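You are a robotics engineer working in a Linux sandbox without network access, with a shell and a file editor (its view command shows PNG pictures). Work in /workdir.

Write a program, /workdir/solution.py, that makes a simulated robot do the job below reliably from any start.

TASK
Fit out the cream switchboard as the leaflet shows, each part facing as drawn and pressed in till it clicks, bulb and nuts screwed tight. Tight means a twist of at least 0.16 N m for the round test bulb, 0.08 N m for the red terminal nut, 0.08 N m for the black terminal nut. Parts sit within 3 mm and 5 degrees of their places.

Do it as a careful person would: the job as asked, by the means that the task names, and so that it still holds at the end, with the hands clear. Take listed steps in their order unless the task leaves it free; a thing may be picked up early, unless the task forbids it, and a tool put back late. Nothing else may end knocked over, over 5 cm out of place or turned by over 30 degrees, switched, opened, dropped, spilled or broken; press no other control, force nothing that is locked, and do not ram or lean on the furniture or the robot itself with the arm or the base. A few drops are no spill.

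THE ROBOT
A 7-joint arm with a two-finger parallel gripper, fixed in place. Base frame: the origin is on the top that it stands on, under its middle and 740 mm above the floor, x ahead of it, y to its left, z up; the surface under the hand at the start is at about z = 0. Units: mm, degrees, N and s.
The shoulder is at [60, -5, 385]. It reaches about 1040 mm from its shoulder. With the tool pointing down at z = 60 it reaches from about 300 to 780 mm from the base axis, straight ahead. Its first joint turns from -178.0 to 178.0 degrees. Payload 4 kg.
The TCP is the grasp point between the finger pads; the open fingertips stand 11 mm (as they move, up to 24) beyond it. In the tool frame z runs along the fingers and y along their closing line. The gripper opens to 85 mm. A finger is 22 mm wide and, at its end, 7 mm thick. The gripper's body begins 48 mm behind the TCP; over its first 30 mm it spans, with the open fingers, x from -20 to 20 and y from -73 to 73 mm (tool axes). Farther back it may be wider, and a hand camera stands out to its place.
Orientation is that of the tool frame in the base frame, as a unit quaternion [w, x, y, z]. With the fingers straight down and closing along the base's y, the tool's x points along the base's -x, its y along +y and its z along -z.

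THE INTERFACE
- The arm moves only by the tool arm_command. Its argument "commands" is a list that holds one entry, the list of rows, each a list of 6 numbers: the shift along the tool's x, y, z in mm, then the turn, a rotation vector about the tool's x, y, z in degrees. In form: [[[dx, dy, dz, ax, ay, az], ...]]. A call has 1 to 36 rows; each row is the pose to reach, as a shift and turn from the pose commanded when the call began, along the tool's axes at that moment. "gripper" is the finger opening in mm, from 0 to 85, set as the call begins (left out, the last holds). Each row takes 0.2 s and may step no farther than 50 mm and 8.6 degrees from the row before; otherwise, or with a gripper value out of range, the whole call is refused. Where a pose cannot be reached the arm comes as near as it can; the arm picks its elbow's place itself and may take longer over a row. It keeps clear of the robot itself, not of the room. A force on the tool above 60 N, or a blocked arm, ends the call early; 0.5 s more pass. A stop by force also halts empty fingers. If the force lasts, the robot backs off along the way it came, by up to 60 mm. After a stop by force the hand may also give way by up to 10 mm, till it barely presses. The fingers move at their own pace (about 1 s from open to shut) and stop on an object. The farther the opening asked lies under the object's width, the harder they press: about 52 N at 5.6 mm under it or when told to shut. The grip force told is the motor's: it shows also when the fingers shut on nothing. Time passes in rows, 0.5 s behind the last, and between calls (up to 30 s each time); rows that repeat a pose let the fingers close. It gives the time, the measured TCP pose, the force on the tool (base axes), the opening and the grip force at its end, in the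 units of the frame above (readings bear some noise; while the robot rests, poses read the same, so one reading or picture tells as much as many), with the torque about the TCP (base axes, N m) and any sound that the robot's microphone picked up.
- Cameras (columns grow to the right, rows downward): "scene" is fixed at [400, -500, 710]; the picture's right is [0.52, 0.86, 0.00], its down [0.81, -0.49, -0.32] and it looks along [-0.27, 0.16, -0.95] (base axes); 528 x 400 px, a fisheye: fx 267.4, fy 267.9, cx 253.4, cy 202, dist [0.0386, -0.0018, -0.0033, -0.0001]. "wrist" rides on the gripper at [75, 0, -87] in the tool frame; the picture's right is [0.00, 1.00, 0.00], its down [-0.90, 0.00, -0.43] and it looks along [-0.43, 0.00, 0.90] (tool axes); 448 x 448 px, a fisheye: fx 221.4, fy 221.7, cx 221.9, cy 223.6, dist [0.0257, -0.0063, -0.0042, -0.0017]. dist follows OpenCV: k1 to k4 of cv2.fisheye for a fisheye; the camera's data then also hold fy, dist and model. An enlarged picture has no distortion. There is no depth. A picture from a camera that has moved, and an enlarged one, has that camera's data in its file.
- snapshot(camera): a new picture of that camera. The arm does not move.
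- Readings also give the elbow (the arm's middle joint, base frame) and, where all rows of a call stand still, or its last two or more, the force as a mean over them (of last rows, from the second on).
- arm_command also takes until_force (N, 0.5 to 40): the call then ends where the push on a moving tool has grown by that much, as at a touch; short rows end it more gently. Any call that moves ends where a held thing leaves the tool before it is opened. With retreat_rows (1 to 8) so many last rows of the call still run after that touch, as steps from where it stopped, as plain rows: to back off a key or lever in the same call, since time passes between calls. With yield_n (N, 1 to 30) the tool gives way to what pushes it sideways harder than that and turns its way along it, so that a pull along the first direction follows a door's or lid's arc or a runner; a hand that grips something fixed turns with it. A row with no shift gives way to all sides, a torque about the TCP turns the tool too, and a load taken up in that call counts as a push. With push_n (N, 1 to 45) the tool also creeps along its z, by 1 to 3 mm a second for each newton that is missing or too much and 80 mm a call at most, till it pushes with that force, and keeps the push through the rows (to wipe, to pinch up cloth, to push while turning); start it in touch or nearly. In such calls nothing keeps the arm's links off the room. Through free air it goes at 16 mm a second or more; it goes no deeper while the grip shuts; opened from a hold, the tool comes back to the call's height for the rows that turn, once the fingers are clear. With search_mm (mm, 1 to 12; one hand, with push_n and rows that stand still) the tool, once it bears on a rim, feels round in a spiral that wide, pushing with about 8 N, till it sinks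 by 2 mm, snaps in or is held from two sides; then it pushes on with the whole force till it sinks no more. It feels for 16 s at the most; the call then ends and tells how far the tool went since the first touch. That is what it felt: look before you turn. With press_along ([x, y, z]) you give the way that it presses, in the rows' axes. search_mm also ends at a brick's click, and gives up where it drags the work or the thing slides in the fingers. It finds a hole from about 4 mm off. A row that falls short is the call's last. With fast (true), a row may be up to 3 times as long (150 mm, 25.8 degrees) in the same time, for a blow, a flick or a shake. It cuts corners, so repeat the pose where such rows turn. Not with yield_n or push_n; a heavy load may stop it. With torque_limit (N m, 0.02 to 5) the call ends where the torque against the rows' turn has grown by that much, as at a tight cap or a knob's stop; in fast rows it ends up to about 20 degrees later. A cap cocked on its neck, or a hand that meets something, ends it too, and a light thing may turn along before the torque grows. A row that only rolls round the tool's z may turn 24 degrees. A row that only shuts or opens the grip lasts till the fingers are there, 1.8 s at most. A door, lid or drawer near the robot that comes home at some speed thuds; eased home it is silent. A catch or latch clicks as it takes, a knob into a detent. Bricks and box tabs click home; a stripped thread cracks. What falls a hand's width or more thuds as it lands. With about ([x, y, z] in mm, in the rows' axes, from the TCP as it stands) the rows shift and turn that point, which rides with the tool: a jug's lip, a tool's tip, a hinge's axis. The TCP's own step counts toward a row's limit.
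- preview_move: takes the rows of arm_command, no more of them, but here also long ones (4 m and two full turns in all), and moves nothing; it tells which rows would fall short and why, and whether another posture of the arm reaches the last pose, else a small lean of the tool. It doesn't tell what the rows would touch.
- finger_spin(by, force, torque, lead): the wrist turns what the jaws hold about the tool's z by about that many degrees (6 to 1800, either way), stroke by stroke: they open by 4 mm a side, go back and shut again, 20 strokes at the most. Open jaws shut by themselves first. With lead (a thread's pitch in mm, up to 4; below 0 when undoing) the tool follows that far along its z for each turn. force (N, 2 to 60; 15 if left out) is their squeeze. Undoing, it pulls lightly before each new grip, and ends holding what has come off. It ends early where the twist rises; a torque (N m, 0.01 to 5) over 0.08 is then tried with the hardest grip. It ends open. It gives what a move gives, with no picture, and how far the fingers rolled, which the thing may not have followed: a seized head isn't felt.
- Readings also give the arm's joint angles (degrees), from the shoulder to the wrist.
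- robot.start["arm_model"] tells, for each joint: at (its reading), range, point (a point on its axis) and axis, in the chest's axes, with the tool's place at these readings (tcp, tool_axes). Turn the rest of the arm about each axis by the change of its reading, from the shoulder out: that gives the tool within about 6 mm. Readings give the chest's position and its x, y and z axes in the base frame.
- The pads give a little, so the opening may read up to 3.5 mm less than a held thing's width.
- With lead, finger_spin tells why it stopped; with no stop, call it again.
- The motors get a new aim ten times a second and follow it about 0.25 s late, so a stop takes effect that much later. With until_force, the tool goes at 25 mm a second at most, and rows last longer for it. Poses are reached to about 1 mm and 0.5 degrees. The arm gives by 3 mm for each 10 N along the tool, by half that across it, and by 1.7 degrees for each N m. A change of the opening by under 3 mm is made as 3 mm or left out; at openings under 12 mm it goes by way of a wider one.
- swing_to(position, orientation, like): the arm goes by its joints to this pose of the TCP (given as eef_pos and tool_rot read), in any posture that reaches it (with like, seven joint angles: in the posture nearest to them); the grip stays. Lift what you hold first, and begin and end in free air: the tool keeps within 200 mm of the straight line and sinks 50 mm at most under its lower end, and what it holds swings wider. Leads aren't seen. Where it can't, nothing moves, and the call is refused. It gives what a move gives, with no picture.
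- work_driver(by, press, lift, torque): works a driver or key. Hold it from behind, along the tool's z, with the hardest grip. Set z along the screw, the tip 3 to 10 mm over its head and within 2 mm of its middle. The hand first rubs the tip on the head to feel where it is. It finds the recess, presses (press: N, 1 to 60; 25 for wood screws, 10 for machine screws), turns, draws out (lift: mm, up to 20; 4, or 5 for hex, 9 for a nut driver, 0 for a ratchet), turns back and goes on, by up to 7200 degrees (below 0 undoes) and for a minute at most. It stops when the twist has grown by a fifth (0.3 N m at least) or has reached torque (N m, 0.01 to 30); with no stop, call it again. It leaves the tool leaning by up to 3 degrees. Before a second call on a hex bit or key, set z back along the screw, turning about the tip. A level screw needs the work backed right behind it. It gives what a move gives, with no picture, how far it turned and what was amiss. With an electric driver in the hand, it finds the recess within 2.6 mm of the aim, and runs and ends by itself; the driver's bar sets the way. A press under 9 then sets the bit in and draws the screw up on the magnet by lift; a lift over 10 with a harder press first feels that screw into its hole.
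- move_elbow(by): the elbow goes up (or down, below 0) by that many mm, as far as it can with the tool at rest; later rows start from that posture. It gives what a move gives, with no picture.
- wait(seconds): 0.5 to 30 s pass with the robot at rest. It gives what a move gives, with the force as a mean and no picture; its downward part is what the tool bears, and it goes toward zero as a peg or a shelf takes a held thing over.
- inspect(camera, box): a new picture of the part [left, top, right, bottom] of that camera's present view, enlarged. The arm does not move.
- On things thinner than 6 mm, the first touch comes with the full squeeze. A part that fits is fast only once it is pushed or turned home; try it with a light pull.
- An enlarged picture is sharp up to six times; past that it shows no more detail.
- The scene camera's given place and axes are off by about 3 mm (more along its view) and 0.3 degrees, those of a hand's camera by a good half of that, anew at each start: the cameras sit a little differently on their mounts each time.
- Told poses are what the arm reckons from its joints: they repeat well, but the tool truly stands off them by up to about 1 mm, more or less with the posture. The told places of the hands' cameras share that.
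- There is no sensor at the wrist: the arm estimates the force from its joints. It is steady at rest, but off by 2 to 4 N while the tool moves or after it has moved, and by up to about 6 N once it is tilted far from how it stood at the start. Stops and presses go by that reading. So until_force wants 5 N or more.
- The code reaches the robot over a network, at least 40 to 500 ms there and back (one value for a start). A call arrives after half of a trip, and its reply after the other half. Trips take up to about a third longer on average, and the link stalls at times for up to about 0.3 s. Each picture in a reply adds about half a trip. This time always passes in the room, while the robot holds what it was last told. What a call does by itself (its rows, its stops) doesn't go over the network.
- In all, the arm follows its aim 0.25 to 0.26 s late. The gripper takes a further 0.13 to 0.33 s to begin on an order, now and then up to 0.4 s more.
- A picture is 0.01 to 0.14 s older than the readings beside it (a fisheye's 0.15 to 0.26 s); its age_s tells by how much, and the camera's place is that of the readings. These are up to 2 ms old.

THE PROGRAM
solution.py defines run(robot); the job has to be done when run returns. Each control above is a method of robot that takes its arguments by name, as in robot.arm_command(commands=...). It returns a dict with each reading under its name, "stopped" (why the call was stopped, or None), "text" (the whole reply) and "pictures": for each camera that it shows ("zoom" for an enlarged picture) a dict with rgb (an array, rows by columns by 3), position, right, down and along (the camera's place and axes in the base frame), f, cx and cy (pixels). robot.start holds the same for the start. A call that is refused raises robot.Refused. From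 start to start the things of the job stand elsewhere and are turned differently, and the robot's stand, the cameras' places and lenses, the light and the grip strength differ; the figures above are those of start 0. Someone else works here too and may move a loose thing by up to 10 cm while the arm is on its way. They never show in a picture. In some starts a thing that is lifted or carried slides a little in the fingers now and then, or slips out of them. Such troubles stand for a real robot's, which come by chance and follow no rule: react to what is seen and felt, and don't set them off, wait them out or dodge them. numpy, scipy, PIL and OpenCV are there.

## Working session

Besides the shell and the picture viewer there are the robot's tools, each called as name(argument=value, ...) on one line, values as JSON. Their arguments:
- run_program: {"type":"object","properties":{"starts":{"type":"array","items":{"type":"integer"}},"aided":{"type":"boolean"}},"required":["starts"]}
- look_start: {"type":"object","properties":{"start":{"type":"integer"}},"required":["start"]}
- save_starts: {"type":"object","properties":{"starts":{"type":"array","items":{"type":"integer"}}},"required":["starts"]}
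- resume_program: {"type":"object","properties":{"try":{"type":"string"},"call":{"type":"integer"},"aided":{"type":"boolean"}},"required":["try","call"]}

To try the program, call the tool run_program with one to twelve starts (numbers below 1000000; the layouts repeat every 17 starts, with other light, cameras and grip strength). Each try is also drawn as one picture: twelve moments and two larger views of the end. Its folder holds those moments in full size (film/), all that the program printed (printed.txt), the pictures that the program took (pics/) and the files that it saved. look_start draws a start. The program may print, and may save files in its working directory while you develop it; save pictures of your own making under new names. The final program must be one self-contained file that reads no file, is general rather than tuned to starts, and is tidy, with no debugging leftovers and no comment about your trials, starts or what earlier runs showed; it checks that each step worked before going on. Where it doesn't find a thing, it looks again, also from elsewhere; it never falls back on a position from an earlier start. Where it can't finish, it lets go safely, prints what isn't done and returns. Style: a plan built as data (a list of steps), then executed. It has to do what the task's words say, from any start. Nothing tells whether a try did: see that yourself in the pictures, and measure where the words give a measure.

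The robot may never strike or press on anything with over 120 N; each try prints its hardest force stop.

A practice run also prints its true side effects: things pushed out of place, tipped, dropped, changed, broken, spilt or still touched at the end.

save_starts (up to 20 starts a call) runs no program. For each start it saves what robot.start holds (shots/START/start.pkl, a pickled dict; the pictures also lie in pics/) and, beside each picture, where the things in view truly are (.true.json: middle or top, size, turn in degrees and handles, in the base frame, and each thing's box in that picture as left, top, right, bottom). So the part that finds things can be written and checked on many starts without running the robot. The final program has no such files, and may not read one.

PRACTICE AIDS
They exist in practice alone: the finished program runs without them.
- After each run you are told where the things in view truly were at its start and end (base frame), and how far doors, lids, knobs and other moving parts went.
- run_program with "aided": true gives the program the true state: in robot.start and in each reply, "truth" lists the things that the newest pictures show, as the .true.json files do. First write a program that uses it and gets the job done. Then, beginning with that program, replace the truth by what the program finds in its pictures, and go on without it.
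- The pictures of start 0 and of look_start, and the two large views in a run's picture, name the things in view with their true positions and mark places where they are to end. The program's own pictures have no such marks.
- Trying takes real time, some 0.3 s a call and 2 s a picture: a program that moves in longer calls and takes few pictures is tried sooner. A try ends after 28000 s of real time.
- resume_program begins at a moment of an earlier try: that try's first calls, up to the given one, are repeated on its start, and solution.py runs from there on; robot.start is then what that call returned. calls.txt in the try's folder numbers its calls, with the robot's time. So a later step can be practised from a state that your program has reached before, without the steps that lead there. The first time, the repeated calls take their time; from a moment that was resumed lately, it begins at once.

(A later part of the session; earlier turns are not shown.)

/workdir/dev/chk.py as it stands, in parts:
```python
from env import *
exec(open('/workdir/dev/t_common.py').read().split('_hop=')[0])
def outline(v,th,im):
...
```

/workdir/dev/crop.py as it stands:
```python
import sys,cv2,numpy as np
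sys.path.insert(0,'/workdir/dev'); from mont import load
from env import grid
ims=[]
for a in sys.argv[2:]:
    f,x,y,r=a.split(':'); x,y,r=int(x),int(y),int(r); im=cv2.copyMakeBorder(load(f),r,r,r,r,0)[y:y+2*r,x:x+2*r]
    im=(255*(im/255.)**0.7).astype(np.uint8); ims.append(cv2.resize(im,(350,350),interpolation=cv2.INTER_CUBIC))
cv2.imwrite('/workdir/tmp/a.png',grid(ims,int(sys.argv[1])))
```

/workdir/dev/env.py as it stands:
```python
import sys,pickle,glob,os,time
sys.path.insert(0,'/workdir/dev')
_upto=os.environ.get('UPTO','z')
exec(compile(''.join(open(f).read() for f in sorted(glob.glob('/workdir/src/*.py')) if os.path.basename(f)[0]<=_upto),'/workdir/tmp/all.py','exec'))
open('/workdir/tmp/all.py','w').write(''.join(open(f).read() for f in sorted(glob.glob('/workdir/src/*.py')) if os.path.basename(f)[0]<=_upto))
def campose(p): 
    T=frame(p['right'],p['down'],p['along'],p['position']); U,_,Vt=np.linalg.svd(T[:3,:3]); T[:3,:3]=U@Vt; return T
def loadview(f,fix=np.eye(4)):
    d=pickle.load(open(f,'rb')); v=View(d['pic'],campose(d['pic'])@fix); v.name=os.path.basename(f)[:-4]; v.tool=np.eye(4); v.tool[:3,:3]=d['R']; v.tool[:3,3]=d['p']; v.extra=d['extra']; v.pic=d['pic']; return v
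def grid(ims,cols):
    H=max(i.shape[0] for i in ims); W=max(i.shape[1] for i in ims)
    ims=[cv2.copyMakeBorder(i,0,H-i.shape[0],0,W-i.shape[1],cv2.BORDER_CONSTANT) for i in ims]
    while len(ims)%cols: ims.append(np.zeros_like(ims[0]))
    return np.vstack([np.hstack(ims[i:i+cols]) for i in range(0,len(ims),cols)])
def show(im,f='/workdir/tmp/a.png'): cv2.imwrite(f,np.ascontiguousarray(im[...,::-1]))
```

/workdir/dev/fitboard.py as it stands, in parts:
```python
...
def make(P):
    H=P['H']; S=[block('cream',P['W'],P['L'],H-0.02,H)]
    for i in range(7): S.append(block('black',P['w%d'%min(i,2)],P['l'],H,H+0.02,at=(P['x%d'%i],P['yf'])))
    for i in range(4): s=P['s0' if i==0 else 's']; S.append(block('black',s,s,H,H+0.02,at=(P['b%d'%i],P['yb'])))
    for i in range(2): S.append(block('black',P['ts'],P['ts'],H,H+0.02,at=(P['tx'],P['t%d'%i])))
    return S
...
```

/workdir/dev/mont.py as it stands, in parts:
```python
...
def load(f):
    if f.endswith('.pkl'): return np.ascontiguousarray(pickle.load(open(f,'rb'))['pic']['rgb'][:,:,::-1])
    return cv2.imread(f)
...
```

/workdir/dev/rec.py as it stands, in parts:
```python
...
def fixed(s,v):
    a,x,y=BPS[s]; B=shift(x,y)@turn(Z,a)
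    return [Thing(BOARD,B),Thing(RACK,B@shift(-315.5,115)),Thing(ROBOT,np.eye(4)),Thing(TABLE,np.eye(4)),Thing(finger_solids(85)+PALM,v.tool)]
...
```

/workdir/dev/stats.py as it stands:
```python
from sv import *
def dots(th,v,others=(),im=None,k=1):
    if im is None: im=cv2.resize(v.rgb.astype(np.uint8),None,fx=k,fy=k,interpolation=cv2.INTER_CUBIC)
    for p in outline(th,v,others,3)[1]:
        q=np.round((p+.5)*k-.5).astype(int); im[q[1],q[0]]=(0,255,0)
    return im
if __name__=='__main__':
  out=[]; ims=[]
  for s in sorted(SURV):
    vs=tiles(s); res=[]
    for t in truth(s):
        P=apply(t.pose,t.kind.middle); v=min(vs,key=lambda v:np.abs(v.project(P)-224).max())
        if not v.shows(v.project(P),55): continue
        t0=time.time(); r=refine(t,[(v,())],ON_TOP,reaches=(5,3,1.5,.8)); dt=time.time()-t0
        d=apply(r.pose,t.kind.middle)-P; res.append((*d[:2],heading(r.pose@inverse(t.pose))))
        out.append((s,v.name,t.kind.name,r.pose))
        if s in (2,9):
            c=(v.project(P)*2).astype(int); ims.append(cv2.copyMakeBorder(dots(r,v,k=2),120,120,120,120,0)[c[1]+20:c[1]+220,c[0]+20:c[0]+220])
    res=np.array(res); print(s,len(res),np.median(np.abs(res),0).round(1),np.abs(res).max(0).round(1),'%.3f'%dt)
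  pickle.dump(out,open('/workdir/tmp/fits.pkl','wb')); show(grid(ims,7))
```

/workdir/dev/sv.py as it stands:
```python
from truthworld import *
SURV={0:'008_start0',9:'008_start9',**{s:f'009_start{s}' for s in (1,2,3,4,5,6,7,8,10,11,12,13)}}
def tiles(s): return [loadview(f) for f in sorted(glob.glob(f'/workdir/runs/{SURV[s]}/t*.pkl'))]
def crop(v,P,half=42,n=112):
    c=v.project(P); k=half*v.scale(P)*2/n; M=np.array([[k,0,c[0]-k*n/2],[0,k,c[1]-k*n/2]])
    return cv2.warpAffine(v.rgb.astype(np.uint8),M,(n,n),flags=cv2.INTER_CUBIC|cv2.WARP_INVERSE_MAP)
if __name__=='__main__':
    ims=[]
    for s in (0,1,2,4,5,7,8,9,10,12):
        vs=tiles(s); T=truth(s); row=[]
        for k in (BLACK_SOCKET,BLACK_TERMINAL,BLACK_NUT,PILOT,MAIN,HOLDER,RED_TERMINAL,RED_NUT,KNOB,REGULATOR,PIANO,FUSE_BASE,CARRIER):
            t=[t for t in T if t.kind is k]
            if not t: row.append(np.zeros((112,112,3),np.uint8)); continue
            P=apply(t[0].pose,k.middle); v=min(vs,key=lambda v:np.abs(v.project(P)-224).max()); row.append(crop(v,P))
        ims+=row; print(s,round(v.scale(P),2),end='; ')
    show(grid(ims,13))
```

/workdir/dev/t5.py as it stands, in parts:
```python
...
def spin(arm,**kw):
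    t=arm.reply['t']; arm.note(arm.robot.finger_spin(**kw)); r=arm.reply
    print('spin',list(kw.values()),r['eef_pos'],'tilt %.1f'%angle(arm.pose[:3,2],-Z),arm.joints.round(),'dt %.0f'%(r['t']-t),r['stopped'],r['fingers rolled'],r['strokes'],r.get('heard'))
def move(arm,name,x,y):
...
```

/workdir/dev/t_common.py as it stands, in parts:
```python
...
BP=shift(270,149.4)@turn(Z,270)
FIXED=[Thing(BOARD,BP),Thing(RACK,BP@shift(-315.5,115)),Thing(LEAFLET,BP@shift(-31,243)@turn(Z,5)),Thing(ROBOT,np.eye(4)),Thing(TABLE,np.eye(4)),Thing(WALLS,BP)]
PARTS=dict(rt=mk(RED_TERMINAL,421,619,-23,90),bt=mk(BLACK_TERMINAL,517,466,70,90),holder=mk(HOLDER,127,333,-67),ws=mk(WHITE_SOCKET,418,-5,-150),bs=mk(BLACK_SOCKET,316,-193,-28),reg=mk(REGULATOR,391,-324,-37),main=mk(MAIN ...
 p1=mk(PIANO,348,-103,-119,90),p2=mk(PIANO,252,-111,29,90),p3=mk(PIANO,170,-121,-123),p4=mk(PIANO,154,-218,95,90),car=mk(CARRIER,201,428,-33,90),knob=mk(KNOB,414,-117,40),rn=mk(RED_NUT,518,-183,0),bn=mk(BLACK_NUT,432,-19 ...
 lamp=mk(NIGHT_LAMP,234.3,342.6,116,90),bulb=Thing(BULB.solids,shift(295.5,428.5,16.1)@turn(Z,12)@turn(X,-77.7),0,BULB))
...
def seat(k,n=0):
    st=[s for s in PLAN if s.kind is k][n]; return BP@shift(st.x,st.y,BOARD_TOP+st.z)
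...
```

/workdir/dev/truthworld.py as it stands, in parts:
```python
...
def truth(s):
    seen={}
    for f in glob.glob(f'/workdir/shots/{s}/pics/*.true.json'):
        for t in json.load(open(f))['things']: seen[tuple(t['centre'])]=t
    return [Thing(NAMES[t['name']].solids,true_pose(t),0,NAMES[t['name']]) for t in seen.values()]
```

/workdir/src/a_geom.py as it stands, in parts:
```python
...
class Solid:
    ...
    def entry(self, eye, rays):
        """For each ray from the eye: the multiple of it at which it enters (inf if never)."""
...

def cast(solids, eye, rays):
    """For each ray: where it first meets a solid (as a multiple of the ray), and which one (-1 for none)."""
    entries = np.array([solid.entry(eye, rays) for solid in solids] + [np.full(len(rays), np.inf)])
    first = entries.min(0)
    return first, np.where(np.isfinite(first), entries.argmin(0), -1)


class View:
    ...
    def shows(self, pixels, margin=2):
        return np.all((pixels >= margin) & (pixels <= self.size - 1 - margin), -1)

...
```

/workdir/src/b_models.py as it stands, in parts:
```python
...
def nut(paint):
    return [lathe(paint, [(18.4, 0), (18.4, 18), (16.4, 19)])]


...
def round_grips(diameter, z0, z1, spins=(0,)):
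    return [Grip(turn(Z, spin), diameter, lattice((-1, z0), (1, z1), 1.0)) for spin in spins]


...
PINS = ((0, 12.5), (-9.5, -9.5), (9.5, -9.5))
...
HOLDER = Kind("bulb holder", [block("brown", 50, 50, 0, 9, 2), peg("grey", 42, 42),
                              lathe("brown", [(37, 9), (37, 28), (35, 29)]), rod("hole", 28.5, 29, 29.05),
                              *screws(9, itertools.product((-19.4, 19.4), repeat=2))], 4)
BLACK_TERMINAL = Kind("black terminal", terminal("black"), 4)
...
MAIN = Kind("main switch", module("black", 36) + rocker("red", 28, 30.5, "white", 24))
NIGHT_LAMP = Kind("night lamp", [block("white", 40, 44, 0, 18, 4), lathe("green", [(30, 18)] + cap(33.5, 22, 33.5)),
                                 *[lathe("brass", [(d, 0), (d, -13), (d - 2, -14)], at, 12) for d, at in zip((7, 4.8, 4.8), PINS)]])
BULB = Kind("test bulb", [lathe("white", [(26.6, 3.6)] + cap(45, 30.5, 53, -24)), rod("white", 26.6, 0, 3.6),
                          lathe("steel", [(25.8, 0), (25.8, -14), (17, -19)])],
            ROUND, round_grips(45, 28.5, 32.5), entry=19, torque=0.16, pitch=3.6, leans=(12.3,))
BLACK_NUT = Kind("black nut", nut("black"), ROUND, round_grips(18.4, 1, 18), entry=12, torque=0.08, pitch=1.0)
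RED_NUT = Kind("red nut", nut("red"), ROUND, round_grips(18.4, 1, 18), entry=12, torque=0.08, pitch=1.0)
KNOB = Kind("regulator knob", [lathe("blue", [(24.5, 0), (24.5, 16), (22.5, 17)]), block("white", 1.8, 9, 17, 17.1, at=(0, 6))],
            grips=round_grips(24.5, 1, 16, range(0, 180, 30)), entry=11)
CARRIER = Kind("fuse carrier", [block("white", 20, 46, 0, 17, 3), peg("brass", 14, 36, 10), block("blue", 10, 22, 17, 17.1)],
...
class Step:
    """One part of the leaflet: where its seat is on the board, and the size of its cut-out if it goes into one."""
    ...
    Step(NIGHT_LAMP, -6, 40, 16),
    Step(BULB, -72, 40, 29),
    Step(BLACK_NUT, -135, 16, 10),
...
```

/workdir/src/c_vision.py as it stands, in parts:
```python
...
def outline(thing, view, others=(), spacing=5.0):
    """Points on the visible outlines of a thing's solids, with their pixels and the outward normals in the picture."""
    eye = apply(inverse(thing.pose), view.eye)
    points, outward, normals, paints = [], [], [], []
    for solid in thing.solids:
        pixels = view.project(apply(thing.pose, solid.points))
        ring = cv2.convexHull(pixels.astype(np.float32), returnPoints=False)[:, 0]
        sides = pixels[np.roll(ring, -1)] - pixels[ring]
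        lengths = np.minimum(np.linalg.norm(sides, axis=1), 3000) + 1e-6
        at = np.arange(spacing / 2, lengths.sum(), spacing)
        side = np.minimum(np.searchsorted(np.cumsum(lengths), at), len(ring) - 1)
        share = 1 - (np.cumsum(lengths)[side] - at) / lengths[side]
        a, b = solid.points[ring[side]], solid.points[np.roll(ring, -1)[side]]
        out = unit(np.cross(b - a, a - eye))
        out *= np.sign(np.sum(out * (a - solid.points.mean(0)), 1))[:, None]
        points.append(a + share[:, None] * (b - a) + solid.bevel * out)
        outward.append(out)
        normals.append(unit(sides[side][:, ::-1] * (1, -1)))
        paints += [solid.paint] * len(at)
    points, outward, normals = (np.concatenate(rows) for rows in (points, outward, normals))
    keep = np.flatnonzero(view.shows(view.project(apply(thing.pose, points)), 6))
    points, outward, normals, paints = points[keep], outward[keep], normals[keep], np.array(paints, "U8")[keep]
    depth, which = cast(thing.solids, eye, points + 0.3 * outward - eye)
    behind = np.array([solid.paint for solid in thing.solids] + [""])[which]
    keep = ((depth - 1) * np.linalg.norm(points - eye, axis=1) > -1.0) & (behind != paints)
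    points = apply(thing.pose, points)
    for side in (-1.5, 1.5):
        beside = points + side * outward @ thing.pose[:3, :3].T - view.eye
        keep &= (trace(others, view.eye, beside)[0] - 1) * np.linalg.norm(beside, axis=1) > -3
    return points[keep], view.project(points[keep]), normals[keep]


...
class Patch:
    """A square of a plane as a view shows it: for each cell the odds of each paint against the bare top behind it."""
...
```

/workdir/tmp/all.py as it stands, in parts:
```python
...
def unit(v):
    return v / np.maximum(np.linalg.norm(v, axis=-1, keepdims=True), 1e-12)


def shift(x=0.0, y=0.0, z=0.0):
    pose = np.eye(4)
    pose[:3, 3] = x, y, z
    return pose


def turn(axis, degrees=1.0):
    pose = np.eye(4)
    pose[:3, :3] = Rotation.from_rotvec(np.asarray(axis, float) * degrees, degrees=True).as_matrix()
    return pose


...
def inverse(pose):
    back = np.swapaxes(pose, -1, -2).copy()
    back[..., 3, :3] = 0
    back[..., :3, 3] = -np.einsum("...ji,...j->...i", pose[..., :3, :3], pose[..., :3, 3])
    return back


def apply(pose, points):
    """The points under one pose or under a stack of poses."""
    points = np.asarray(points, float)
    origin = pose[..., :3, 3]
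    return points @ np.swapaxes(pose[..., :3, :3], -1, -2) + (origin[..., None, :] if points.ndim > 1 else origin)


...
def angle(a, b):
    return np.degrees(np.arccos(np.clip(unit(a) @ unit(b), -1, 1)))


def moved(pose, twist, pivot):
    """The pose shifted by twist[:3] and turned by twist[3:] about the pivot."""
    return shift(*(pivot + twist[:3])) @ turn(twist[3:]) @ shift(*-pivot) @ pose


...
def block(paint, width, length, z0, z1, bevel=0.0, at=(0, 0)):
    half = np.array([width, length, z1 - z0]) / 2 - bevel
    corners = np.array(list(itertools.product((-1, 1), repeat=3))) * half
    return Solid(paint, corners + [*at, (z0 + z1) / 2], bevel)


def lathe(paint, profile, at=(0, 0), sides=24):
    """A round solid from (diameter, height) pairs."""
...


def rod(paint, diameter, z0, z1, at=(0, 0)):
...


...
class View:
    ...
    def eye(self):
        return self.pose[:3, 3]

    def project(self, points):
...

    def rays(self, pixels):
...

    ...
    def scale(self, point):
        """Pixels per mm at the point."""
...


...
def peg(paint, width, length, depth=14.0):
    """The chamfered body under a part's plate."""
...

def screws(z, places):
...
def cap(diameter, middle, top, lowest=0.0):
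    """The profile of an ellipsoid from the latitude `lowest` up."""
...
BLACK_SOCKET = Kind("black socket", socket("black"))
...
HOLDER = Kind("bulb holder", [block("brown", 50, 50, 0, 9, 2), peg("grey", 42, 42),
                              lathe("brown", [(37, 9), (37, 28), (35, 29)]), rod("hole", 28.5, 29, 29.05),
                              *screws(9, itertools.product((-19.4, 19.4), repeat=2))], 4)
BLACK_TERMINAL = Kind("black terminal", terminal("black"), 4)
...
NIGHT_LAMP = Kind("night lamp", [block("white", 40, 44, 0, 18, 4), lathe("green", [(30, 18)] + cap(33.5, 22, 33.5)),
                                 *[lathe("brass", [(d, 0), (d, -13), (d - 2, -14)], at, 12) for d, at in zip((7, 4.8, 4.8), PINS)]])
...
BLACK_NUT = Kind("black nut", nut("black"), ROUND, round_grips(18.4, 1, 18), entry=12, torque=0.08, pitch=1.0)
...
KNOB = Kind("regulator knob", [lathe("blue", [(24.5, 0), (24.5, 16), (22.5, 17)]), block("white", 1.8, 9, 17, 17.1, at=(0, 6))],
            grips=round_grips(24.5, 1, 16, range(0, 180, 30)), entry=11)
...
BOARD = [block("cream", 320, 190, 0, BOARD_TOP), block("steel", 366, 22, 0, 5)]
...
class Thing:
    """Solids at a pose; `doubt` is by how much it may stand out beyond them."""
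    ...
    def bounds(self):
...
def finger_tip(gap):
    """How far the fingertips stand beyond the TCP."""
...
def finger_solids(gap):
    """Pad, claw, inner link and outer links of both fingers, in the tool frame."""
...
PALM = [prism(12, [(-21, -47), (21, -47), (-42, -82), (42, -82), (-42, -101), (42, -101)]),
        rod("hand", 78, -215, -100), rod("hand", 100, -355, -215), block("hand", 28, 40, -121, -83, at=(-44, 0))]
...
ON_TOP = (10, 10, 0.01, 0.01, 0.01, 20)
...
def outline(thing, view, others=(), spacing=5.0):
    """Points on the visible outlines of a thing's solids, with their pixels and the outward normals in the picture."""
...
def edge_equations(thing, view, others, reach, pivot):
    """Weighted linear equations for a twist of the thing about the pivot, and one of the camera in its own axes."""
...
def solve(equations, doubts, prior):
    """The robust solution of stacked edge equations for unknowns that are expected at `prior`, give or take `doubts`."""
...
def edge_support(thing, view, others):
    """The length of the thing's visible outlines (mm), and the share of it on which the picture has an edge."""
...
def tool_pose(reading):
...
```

View /workdir/tmp/a.png

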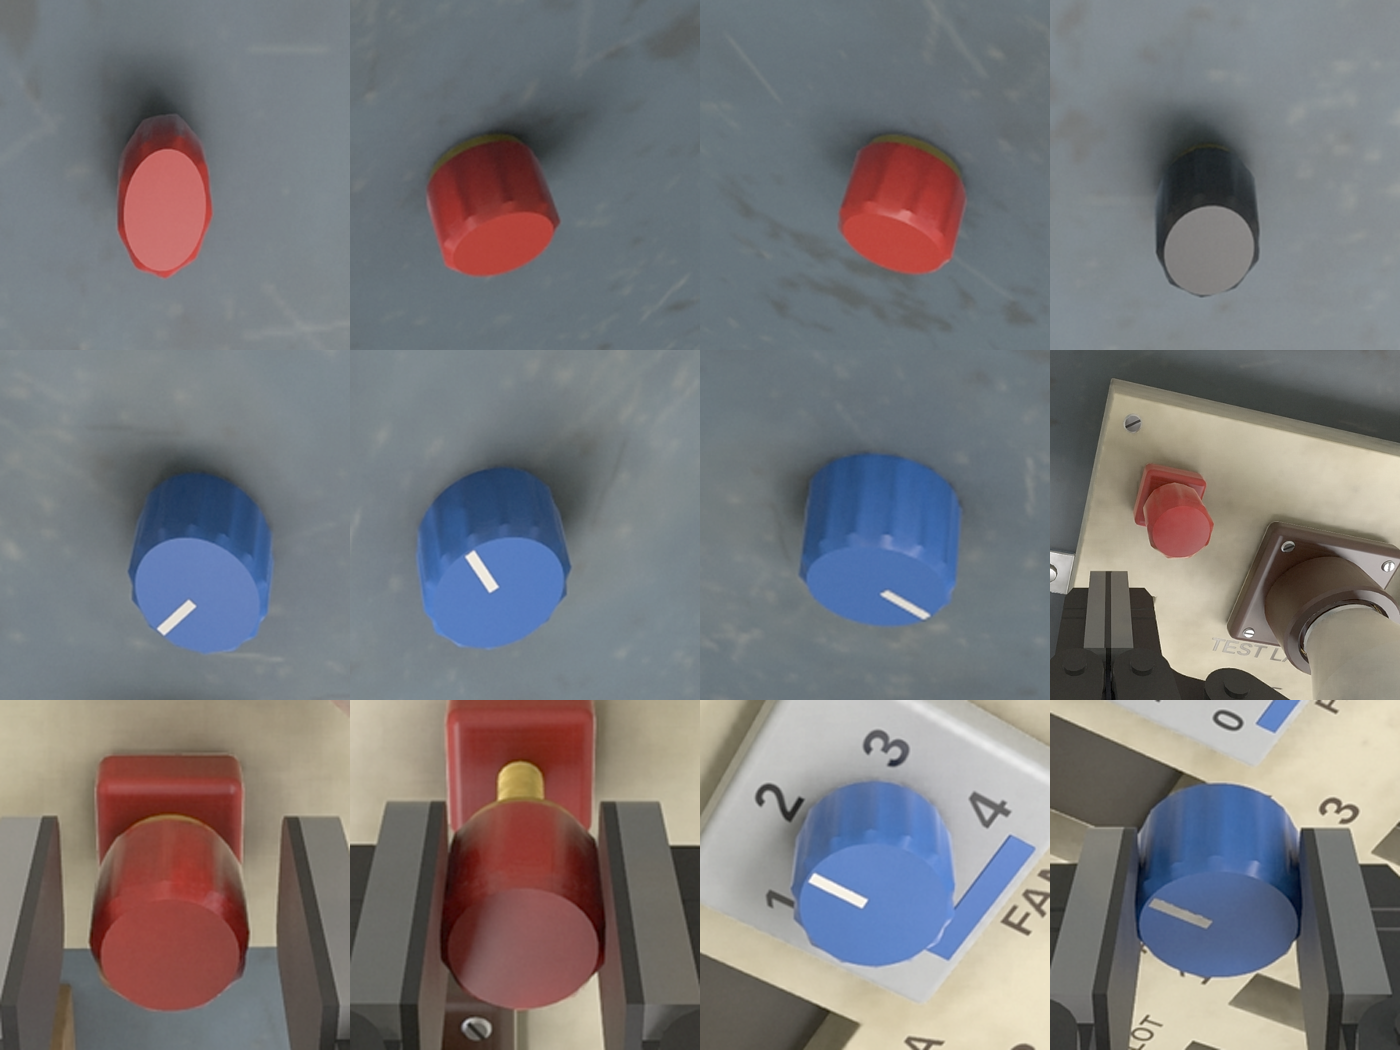

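```bash
cd /workdir && cat > dev/fitdims.py <<'E'
from env import *
from stats import dots
from scipy.optimize import least_squares
exec(open('/workdir/dev/t_common.py').read().split('_hop=')[0])
FIX=shift(-.34,.21,1.02)@turn([.1,.29,-.26])
def views(pat): return [loadview(f,FIX) for f in sorted(glob.glob('/workdir/runs/'+pat))]
def hand(v): return Thing(finger_solids(v.extra if isinstance(v.extra,float) else 85)+PALM,v.tool,)
def fit(make,P,free,items):
    """items: [pose, views, doubts, axes]"""
    P=dict(P)
    for it,reach in enumerate((2.5,2,1.5,1,1,.7,.7,.5)):
        S=make(P); A=[];B=[];W=[]; n=len(free); N=n+6*len(items)
        for i,(pose,vs,doubts,axes) in enumerate(items):
            th=Thing(S,pose); piv=pose[:3,3]; basis=np.kron(np.eye(2),axes[:3,:3])
            for v in vs:
                oth=[hand(v)]+[o for o in getattr(v,'oth',[])]
                rows,off,cl,sp=edge_equations(th,v,oth,reach,piv); pts,px,nr=outline(th,v,oth)
                if not len(px): continue
                J=np.zeros((len(px),N)); J[:,n+6*i:n+6*i+6]=rows[:,:6]@basis
                loc=apply(inverse(pose),pts); d=rows[:,:3]@pose[:3,:3]; dn=unit(d)
                sup=lambda s:(dn@s.points.T).max(1)+s.bevel
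                own=np.argmin([np.abs(sup(s)-np.sum(dn*loc,1))+np.maximum((loc@s.planes[:,:3].T+s.planes[:,3]).max(1),0) for s in S],0)
                base=np.array([sup(s) for s in S])[own,np.arange(len(px))]
                for j,k in enumerate(free):
                    S2=make({**P,k:P[k]+.05}); J[:,j]=(np.array([sup(s) for s in S2])[own,np.arange(len(px))]-base)/.05*np.linalg.norm(d,axis=1)
                sc=v.scale(piv); A.append((J/sc,off/sc,cl,sp/sc))
        x=solve(A,np.concatenate([np.full(n,1.)]+[np.array(i[2],float) for i in items]),np.zeros(N))
        for j,k in enumerate(free): P[k]+=x[j]
        for i,item in enumerate(items): item[0]=moved(item[0],np.kron(np.eye(2),item[3][:3,:3])@x[n+6*i:n+6*i+6],item[0][:3,3])
    print({k:round(P[k],1) for k in free}); ims=[]
    for pose,vs,_,_ in items:
        th=Thing(make(P),pose); print('  ',pose[:3,3].round(1),'tilt %.1f'%angle(pose[:3,2],Z),[round(edge_support(th,v,[hand(v)])[1],2) for v in vs])
        for v in vs[:3]:
            c=(v.project(np.mean(th.bounds(),0))).astype(int); r=int(np.linalg.norm(np.subtract(*Thing(th.solids,np.eye(4)).bounds()))*.55*v.scale(pose[:3,3])); k=140/r
            im=dots(th,v,[hand(v)],k=k); c=(c*k).astype(int); ims.append(cv2.copyMakeBorder(im,140,140,140,140,0)[c[1]:c[1]+280,c[0]:c[0]+280])
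    return ims
I=np.eye(4); FREE=(3,3,3,3,3,3)
def inhand(pat,pose_in_tool):
    return [[v.tool@pose_in_tool,[v],(2,2,2,.5,2,.5),v.tool] for v in views(pat)]
ims=[]; which=sys.argv[1:]
if 'nut' in which:
    mk_=lambda P:[lathe('red',[(P['d1'],P['h0']),(P['D'],P['h1']),(P['D'],P['h2']),(P['dt'],P['H'])]),rod('brass',P['d0'],0,P['h0'])]
    ims+=fit(mk_,dict(d0=15,h0=3,d1=16,h1=6,D=18.4,h2=17,dt=16,H=19.5),['d0','h0','d1','h1','D','h2','dt','H'],
      [[PARTS['rn'].pose,views('007_start0/m_red_terminal_nut15*'),ON_TOP,I],[PARTS['bn'].pose,views('007_start0/m_bnut*'),ON_TOP,I]]+inhand('017_start0/rn_[12].pkl',inverse(shift(z=3+finger_tip(18.4))@turn(Y,180))))
if 'knob' in which:
    mk_=lambda P:[lathe('blue',[(P['d0'],0),(P['D'],P['h2']),(P['dt'],P['H'])]),block('white',P['w'],P['l'],P['H'],P['H']+.1,at=(0,P['y']))]
    ims+=fit(mk_,dict(d0=24.5,D=24.5,h2=15,dt=22,H=17,w=1.8,l=9,y=6),['d0','D','h2','dt','H','w','l','y'],
      [[PARTS['knob'].pose,views('007_start0/m_regulator_knob14*'),ON_TOP,I],[seat(KNOB),views('016_start0/knob_[34].pkl'),(2,2,.5,.1,.1,5),I]])
show(grid(ims,5))
E
cd dev; export OMP_NUM_THREADS=1 OPENBLAS_NUM_THREADS=1; python3 fitdims.py nut knob
```

```text
{'d0': np.float64(15.2), 'h0': np.float64(3.8), 'd1': np.float64(17.9), 'h1': np.float64(5.4), 'D': np.float64(18.4), 'h2': np.float64(17.4), 'dt': np.float64(16.2), 'H': np.float64(19.7)}
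   [ 518.  -183.7    0. ] tilt 0.0 [np.float64(0.95), np.float64(0.79), np.float64(0.6), np.float64(0.89)]
   [ 431.7 -191.1   -0. ] tilt 0.0 [np.float64(0.89), np.float64(0.92), np.float64(0.58), np.float64(0.89)]
   [336.  283.3 114.4] tilt 1.0 [np.float64(0.85)]
   [335.9 283.7  70.7] tilt 0.6 [np.float64(0.89)]
{'d0': np.float64(23.3), 'D': np.float64(25.0), 'h2': np.float64(15.3), 'dt': np.float64(21.7), 'H': np.float64(17.7), 'w': np.float64(1.7), 'l': np.float64(9.1), 'y': np.float64(6.0)}
   [ 413.5 -117.9    0. ] tilt 0.0 [np.float64(0.9), np.float64(0.92), np.float64(0.56), np.float64(0.91)]
   [310.1  27.8  57.7] tilt 0.0 [np.float64(0.96), np.float64(0.95)]
```

```bash
cd /workdir && python3 - <<'E'
s=open('dev/fitdims.py').read()
s=s.replace("round(P[k],1)","round(float(P[k]),1)").replace("round(edge_support(th,v,[hand(v)])[1],2)","round(float(edge_support(th,v,[hand(v)])[1]),2)")
s=s.replace("show(grid(ims,5))","""if 'holder' in which:
    mk_=lambda P:[block('brown',50,50,0,P['h'],2),peg('grey',42,42),lathe('brown',[(P['d0'],P['h']),(P['D'],P['H']-1),(P['D']-2,P['H'])],sides=36),rod('hole',P['b'],P['H'],P['H']+.05),*screws(P['h'],itertools.product((-P['s'],P['s']),repeat=2))]
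    vs=views('015_start0/holder_[34].pkl')+views('016_start0/rt_[124].pkl')+views('017_start0/bulb_1.pkl')
    for v in vs: v.oth=[FIXED[0]]
    ims+=fit(mk_,dict(h=9,d0=37,D=37,H=29,b=28.5,s=19.4),['h','d0','D','H','b','s'],[[PARTS['holder'].pose,views('007_start0/m_bulb_holder2*'),ON_TOP,I],[seat(HOLDER),vs[::-1],(2,2,.5,.1,.1,1),I]])
if 'bulb' in which:
    mk_=lambda P:[lathe('white',[(P['n'],P['hn'])]+cap(P['D'],P['c'],P['H'],-24)),rod('white',P['n'],0,P['hn']),lathe('steel',[(P['d'],0),(P['d'],-P['l']),(P['t'],-P['L'])])]
    ims+=fit(mk_,dict(n=26.6,hn=3.6,D=45,c=30.5,H=53,d=25.8,l=14,t=17,L=19),['n','hn','D','c','H','d','l','t','L'],[[PARTS['bulb'].pose,views('007_start0/m_bulb_L*')+views('005_start0/p05*'),FREE,I]]+inhand('017_start0/bulb_[12].pkl',inverse(shift(z=23.5+finger_tip(45))@turn(Y,180))))
if 'lamp' in which:
    mk_=lambda P:[block('white',P['w'],P['l'],0,P['h'],P['b']),lathe('green',[(P['d0'],P['h'])]+cap(P['D'],P['c'],P['H']),at=(0,P['y'])),*[lathe('brass',[(d,0),(d,-P['p']+1),(d-2,-P['p'])],at,12) for d,at in zip((P['de'],P['dp'],P['dp']),((0,P['ye']),(-P['xp'],P['yp']),(P['xp'],P['yp'])))]]
    P=dict(w=40,l=44,h=18,b=4,d0=30,D=33.5,c=22,H=33.5,y=0,p=14,de=7,dp=4.8,ye=12.5,xp=9.5,yp=-9.5)
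    ims+=fit(mk_,P,list(P),[[PARTS['lamp'].pose,views('007_start0/m_green*')+views('005_start0/p03*'),(3,3,.3,.3,.3,3),I],[seat(NIGHT_LAMP),views('020_start0/lamp_[34].pkl'),(2,2,.5,.1,.1,1),I],[shift(380,-100)@NIGHT_LAMP.rests[0],[],FREE,I]][:2])
show(grid(ims,5))""")
open('dev/fitdims.py','w').write(s)
E
cd dev; export OMP_NUM_THREADS=1 OPENBLAS_NUM_THREADS=1; python3 fitdims.py holder bulb lamp
```

```text
{'h': 9.7, 'd0': 37.5, 'D': 37.9, 'H': 29.3, 'b': 29.1, 's': 19.0}
   [127.3 332.5  14. ] tilt 0.0 [0.85, 0.35]
   [309.2 222.1  45.9] tilt 0.0 [0.65, 0.63, 0.42, 0.88, 0.7, 0.77]
{'n': 26.1, 'hn': 3.6, 'D': 45.2, 'c': 30.5, 'H': 53.2, 'd': 26.0, 'l': 15.4, 't': 17.2, 'L': 18.8}
   [295.5 428.1  16.3] tilt 78.2 [0.79, 0.64, 0.93, 0.84]
   [309.6 220.3 133.9] tilt 0.6 [0.96]
   [309.2 220.   97.2] tilt 0.8 [0.96]
{'w': 40.3, 'l': 44.5, 'h': 18.0, 'b': 3.2, 'd0': 31.3, 'D': 32.3, 'c': 22.6, 'H': 35.7, 'y': 0.3, 'p': 14.0, 'de': 6.9, 'dp': 4.4, 'ye': 12.7, 'xp': 9.5, 'yp': -9.6}
   [230.  351.8  20. ] tilt 89.8 [0.67, 0.9, 0.56, 0.88]
   [309.3 155.9  61.1] tilt 0.0 [0.78, 0.9]
```

View /workdir/tmp/a.png

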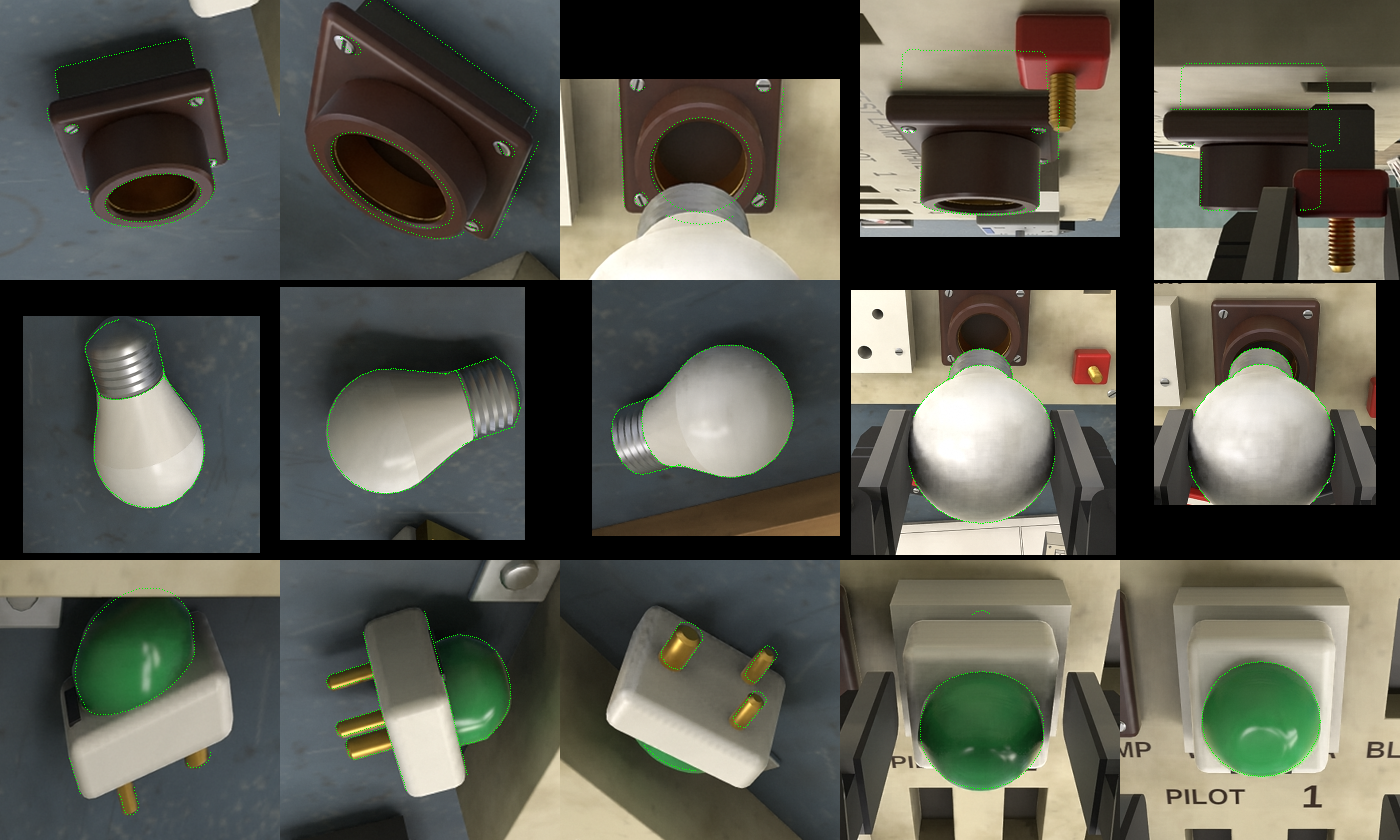

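```bash
cd /workdir && python3 - <<'E'
s=open('src/c_vision.py').read()
s=s.replace("""    points, outward, normals, paints = [], [], [], []
    for solid in thing.solids:""","""    points, outward, normals, owners = [], [], [], []
    for k, solid in enumerate(thing.solids):""")
s=s.replace("""        paints += [solid.paint] * len(at)
    points, outward, normals = (np.concatenate(rows) for rows in (points, outward, normals))
    keep = np.flatnonzero(view.shows(view.project(apply(thing.pose, points)), 6))
    points, outward, normals, paints = points[keep], outward[keep], normals[keep], np.array(paints, "U8")[keep]
    depth, which = cast(thing.solids, eye, points + 0.3 * outward - eye)
    behind = np.array([solid.paint for solid in thing.solids] + [""])[which]
    keep = ((depth - 1) * np.linalg.norm(points - eye, axis=1) > -1.0) & (behind != paints)
""","""        owners.append(np.full(len(at), k))
    keep = view.shows(view.project(apply(thing.pose, np.concatenate(points))), 6)
    points, outward, normals, owners = (np.concatenate(rows)[keep] for rows in (points, outward, normals, owners))
    depth, behind = cast(thing.solids, eye, points + 0.3 * outward - eye, owners)
    paints = np.array([solid.paint for solid in thing.solids] + [""])
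    keep = ((depth - 1) * np.linalg.norm(points - eye, axis=1) > -1.0) & (paints[behind] != paints[owners])
""")
open('src/c_vision.py','w').write(s)
s=open('src/a_geom.py').read()
s=s.replace('''def cast(solids, eye, rays):
    """For each ray: where it first meets a solid (as a multiple of the ray), and which one (-1 for none)."""
    entries = np.array([solid.entry(eye, rays) for solid in solids] + [np.full(len(rays), np.inf)])
''','''def cast(solids, eye, rays, skipped=-1):
    """For each ray: where it first meets a solid but its skipped one (as a multiple of it), and which (-1 for none)."""
    entries = np.array([solid.entry(eye, rays) for solid in solids] + [np.full(len(rays), np.inf)])
    entries[skipped, np.arange(len(rays))] = np.inf
''')
open('src/a_geom.py','w').write(s)
s=open('dev/fitdims.py').read()
s=s.replace("""        for i,(pose,vs,doubts,axes) in enumerate(items):
""","""        for i,(pose,vs,doubts,axes) in enumerate(items):
""").replace("v.oth=[FIXED[0]]","v.oth=[Thing(BOARD,BP)]").replace("im=dots(th,v,[hand(v)],k=k)","im=dots(th,v,[hand(v)]+getattr(v,'oth',[]),k=k)")
s=s.replace("views('016_start0/rt_[124].pkl')+views('017_start0/bulb_1.pkl')","views('016_start0/rt_4.pkl')+views('020_start0/lamp_4.pkl')+views('020_start0/bt_4.pkl')")
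open('dev/fitdims.py','w').write(s)
E
cd dev; export OMP_NUM_THREADS=1 OPENBLAS_NUM_THREADS=1; python3 fitdims.py holder lamp
```

```text
{'h': 8.1, 'd0': 37.7, 'D': 37.9, 'H': 29.2, 'b': 29.1, 's': 19.1}
   [127.2 332.5  14. ] tilt 0.0 [0.75, 0.35]
   [309.2 221.1  45.3] tilt 0.1 [0.2, 0.66, 0.63, 0.89, 0.8]
{'w': 40.5, 'l': 43.6, 'h': 18.1, 'b': 4.1, 'd0': 31.6, 'D': 32.3, 'c': 22.9, 'H': 36.0, 'y': -0.3, 'p': 14.0, 'de': 6.9, 'dp': 4.4, 'ye': 12.1, 'xp': 9.5, 'yp': -10.2}
   [229.5 351.6  19.9] tilt 89.9 [0.7, 0.9, 0.54, 0.87]
   [309.6 156.   60.8] tilt 0.0 [0.85, 0.87]
```

View /workdir/tmp/a.png

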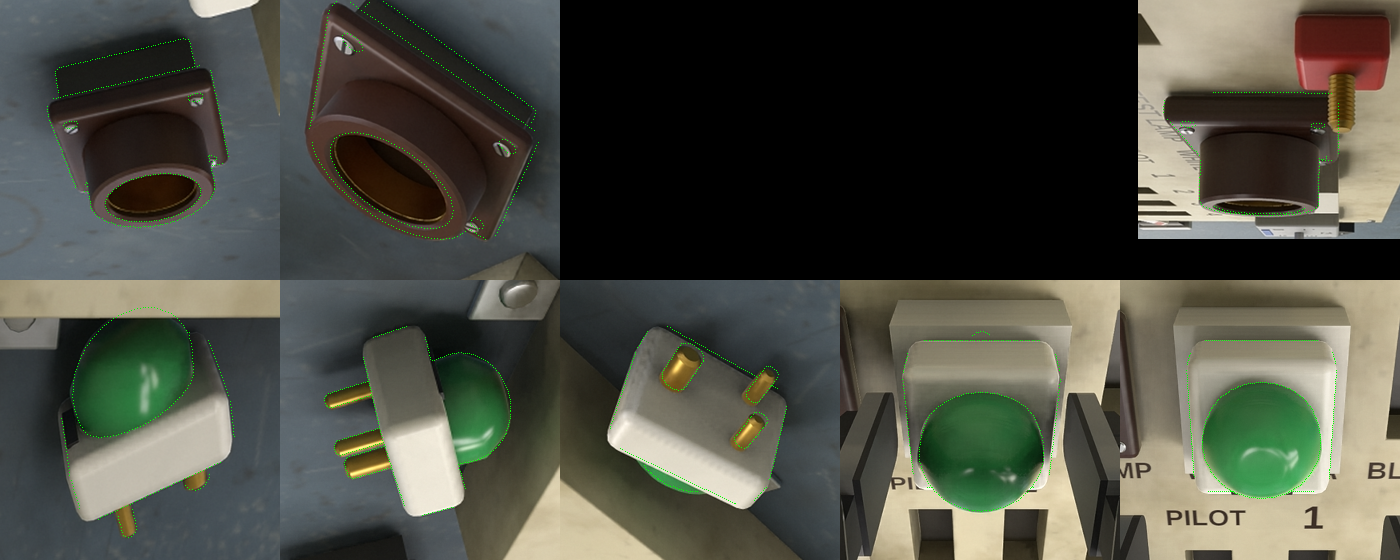

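```bash
cd /workdir && python3 - <<'E'
s=open('src/b_models.py').read()
s=s.replace("return [lathe(paint, [(18.4, 0), (18.4, 18), (16.4, 19)])]","return [lathe(paint, [(17.8, 3.8), (18.4, 5.4), (18.4, 17.4), (16.2, 19.7)]), rod(\"brass\", 15.2, 0, 3.8), rod(\"hole\", 5, -0.05, 0)]")
s=s.replace('lathe("brown", [(37, 9), (37, 28), (35, 29)]), rod("hole", 28.5, 29, 29.05),\n                              *screws(9, itertools.product((-19.4, 19.4), repeat=2))]','lathe("brown", [(38, 9), (38, 28.5), (36, 29.5)]), rod("hole", 29, 29.5, 29.55),\n                              *screws(9, itertools.product((-19, 19), repeat=2))]')
s=s.replace('lathe("green", [(30, 18)] + cap(33.5, 22, 33.5)),','lathe("green", [(31.5, 18)] + cap(32.3, 22.8, 36)),')
s=s.replace("zip((7, 4.8, 4.8), PINS)","zip((7, 4.6, 4.6), PINS)")
s=s.replace('[lathe("white", [(26.6, 3.6)] + cap(45, 30.5, 53, -24)), rod("white", 26.6, 0, 3.6),\n                          lathe("steel", [(25.8, 0), (25.8, -14), (17, -19)])]','[lathe("white", [(26.2, 3.6)] + cap(45.2, 30.5, 53.2, -24)), rod("white", 26.2, 0, 3.6),\n                          lathe("steel", [(26, 0), (26, -15.4), (17.2, -18.8)])]')
s=s.replace("leans=(12.3,)","leans=(12,)").replace("round_grips(18.4, 1, 18)","round_grips(18.4, 5, 17.5)")
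s=s.replace('''[lathe("blue", [(24.5, 0), (24.5, 16), (22.5, 17)]), block("white", 1.8, 9, 17, 17.1, at=(0, 6))],''','''[lathe("blue", [(23.6, 0), (24.8, 15.3), (21.7, 17.7)]), rod("hole", 6.5, -0.05, 0),
                               block("white", 1.8, 9, 17.7, 17.8, at=(0, 6))],''')
s=s.replace("round_grips(24.5, 1, 16,","round_grips(24.5, 1, 15.5,")
s=s.replace("Step(BULB, -72, 40, 29)","Step(BULB, -72, 40, 34.3)")
open('src/b_models.py','w').write(s)
E
cd dev; export OMP_NUM_THREADS=1 OPENBLAS_NUM_THREADS=1; (python3 rec.py 0 1 2 4 5 > ../tmp/r1.txt; cp ../tmp/a.png ../tmp/r1.png) & (sleep 1; python3 rec.py 7 8 9 10 12 13 > ../tmp/r2.txt); wait; grep -- '->' ../tmp/r1.txt ../tmp/r2.txt; grep -v -- '->' ../tmp/r2.txt
```

```text
../tmp/r2.txt:7 piano switch -> piano switch d0.7 a180 got 1564 0.84 0.60
../tmp/r2.txt:8 piano switch -> white socket d24.7 a90 got 537 0.88 0.77
../tmp/r2.txt:8 regulator knob -> regulator knob d4.1 a96 got 469 0.81 0.52
../tmp/r2.txt:9 regulator knob -> regulator knob d3.5 a8 got 668 0.86 0.70
../tmp/r2.txt:10 regulator knob -> regulator knob d2.4 a56 got 544 0.82 0.63
time 0.71
red terminal    5 5 paint [0.76 0.77] edges [0.64 0.73]
black terminal  4 4 paint [0.67 0.7 ] edges [0.61 0.64]
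bulb holder     5 5 paint [0.71 0.77] edges [0.63 0.72]
white socket    6 6 paint [0.87 0.88] edges [0.72 0.93]
black socket    6 6 paint [0.47 0.71] edges [0.64 0.8 ]
fan regulator   6 6 paint [0.61 0.86] edges [0.78 0.96]
pilot lamp      6 6 paint [0.64 0.69] edges [0.62 0.72]
piano switch    22 24 paint [0.8  0.87] edges [0.6  0.77]
fuse carrier    6 6 paint [0.79 0.82] edges [0.6  0.75]
regulator knob  3 6 paint [0.81 0.86] edges [0.52 0.64]
red nut         6 6 paint [0.9 0.9] edges [0.59 0.76]
main switch     4 4 paint [0.58 0.66] edges [0.76 0.78]
fuse base       4 4 paint [0.89 0.89] edges [0.94 0.96]
black nut       1 1 paint [0.23 0.23] edges [0.94 0.94]
```

```bash
cd /workdir/dev
cat > odd.py <<'E'
from rec import *
for s in range(17):
    d=pickle.load(open(f'/workdir/shots/{s}/start.pkl','rb')); print(s,d['eef_pos'],round(angle(tool_pose(d)[:3,2],-Z)),np.round(d['joint angles']).astype(int).tolist(),end=' | ' if s%2==0 else '\n')
ims=[]
for s,i in ((12,0),(12,1),(9,0),(9,1),(5,0),(5,1),(10,0),(1,0)):
    vs=tiles(s); T=[t for t in truth(s) if t.kind in (BLACK_NUT,BLACK_TERMINAL,BLACK_SOCKET)]; P=apply(T[-1-i].pose,T[-1-i].kind.middle); v=min(vs,key=lambda v:np.abs(v.project(P)-224).max())
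    r=v.rays(np.array([224.,224])); c=v.eye-r*v.eye[2]/r[2]
    p=Patch(v,fixed(s,v),shift(*c),150,2.); odd=np.delete(p.odds,[0,1,2],0).max(0); o=cv2.GaussianBlur(np.maximum(odd,0),(0,0),2)
    ims+=[cv2.resize(x,None,fx=2.3,fy=2.3) for x in (p.rgb.astype(np.uint8),cv2.applyColorMap((o*255).astype(np.uint8),cv2.COLORMAP_JET)[...,::-1]*p.open[...,None])]
show(grid(ims,4))
E
export OMP_NUM_THREADS=1 OPENBLAS_NUM_THREADS=1; python3 odd.py
```

```text
0 [503.0, 205.4, 347.0] 0 [2, 32, -38, 81, 20, 73, 139] | 1 [409.9, -189.7, 265.3] 0 [-8, 23, 27, 109, -13, 52, -138]
2 [463.3, -240.5, 303.2] 0 [-13, 28, 28, 92, -14, 64, -136] | 3 [519.7, 158.5, 305.1] 0 [-7, 36, -43, 86, 26, 68, 140]
4 [542.5, 36.3, 310.1] 0 [-28, 40, -57, 86, 35, 73, 147] | 5 [274.4, 427.6, 360.2] 0 [60, 25, -4, 82, 2, 72, 115]
6 [124.3, 404.1, 322.7] 0 [77, 19, -5, 100, 2, 61, 97] | 7 [495.5, -337.8, 293.9] 0 [-29, 38, 16, 74, -11, 70, -134]
8 [460.5, -288.8, 276.5] 0 [-26, 32, 15, 89, -9, 60, -136] | 9 [541.7, -44.6, 290.2] 0 [22, 34, 45, 90, -26, 66, -152]
10 [227.3, 399.4, 329.8] 0 [62, 21, -7, 95, 3, 64, 110] | 11 [410.8, -304.6, 337.4] 0 [-34, 24, 11, 88, -5, 68, -135]
12 [250.4, -339.6, 337.6] 0 [-57, 15, 5, 102, -1, 63, -118] | 13 [439.6, 295.8, 362.7] 0 [29, 26, -14, 81, 6, 73, 137]
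14 [416.4, -349.5, 318.8] 0 [-42, 30, 4, 83, -2, 67, -134] | 15 [413.1, 348.8, 290.0] 0 [39, 32, -8, 86, 5, 63, 131]
16 [288.0, 460.6, 308.1] 0 [63, 32, -1, 81, 0, 67, 116] | 
```

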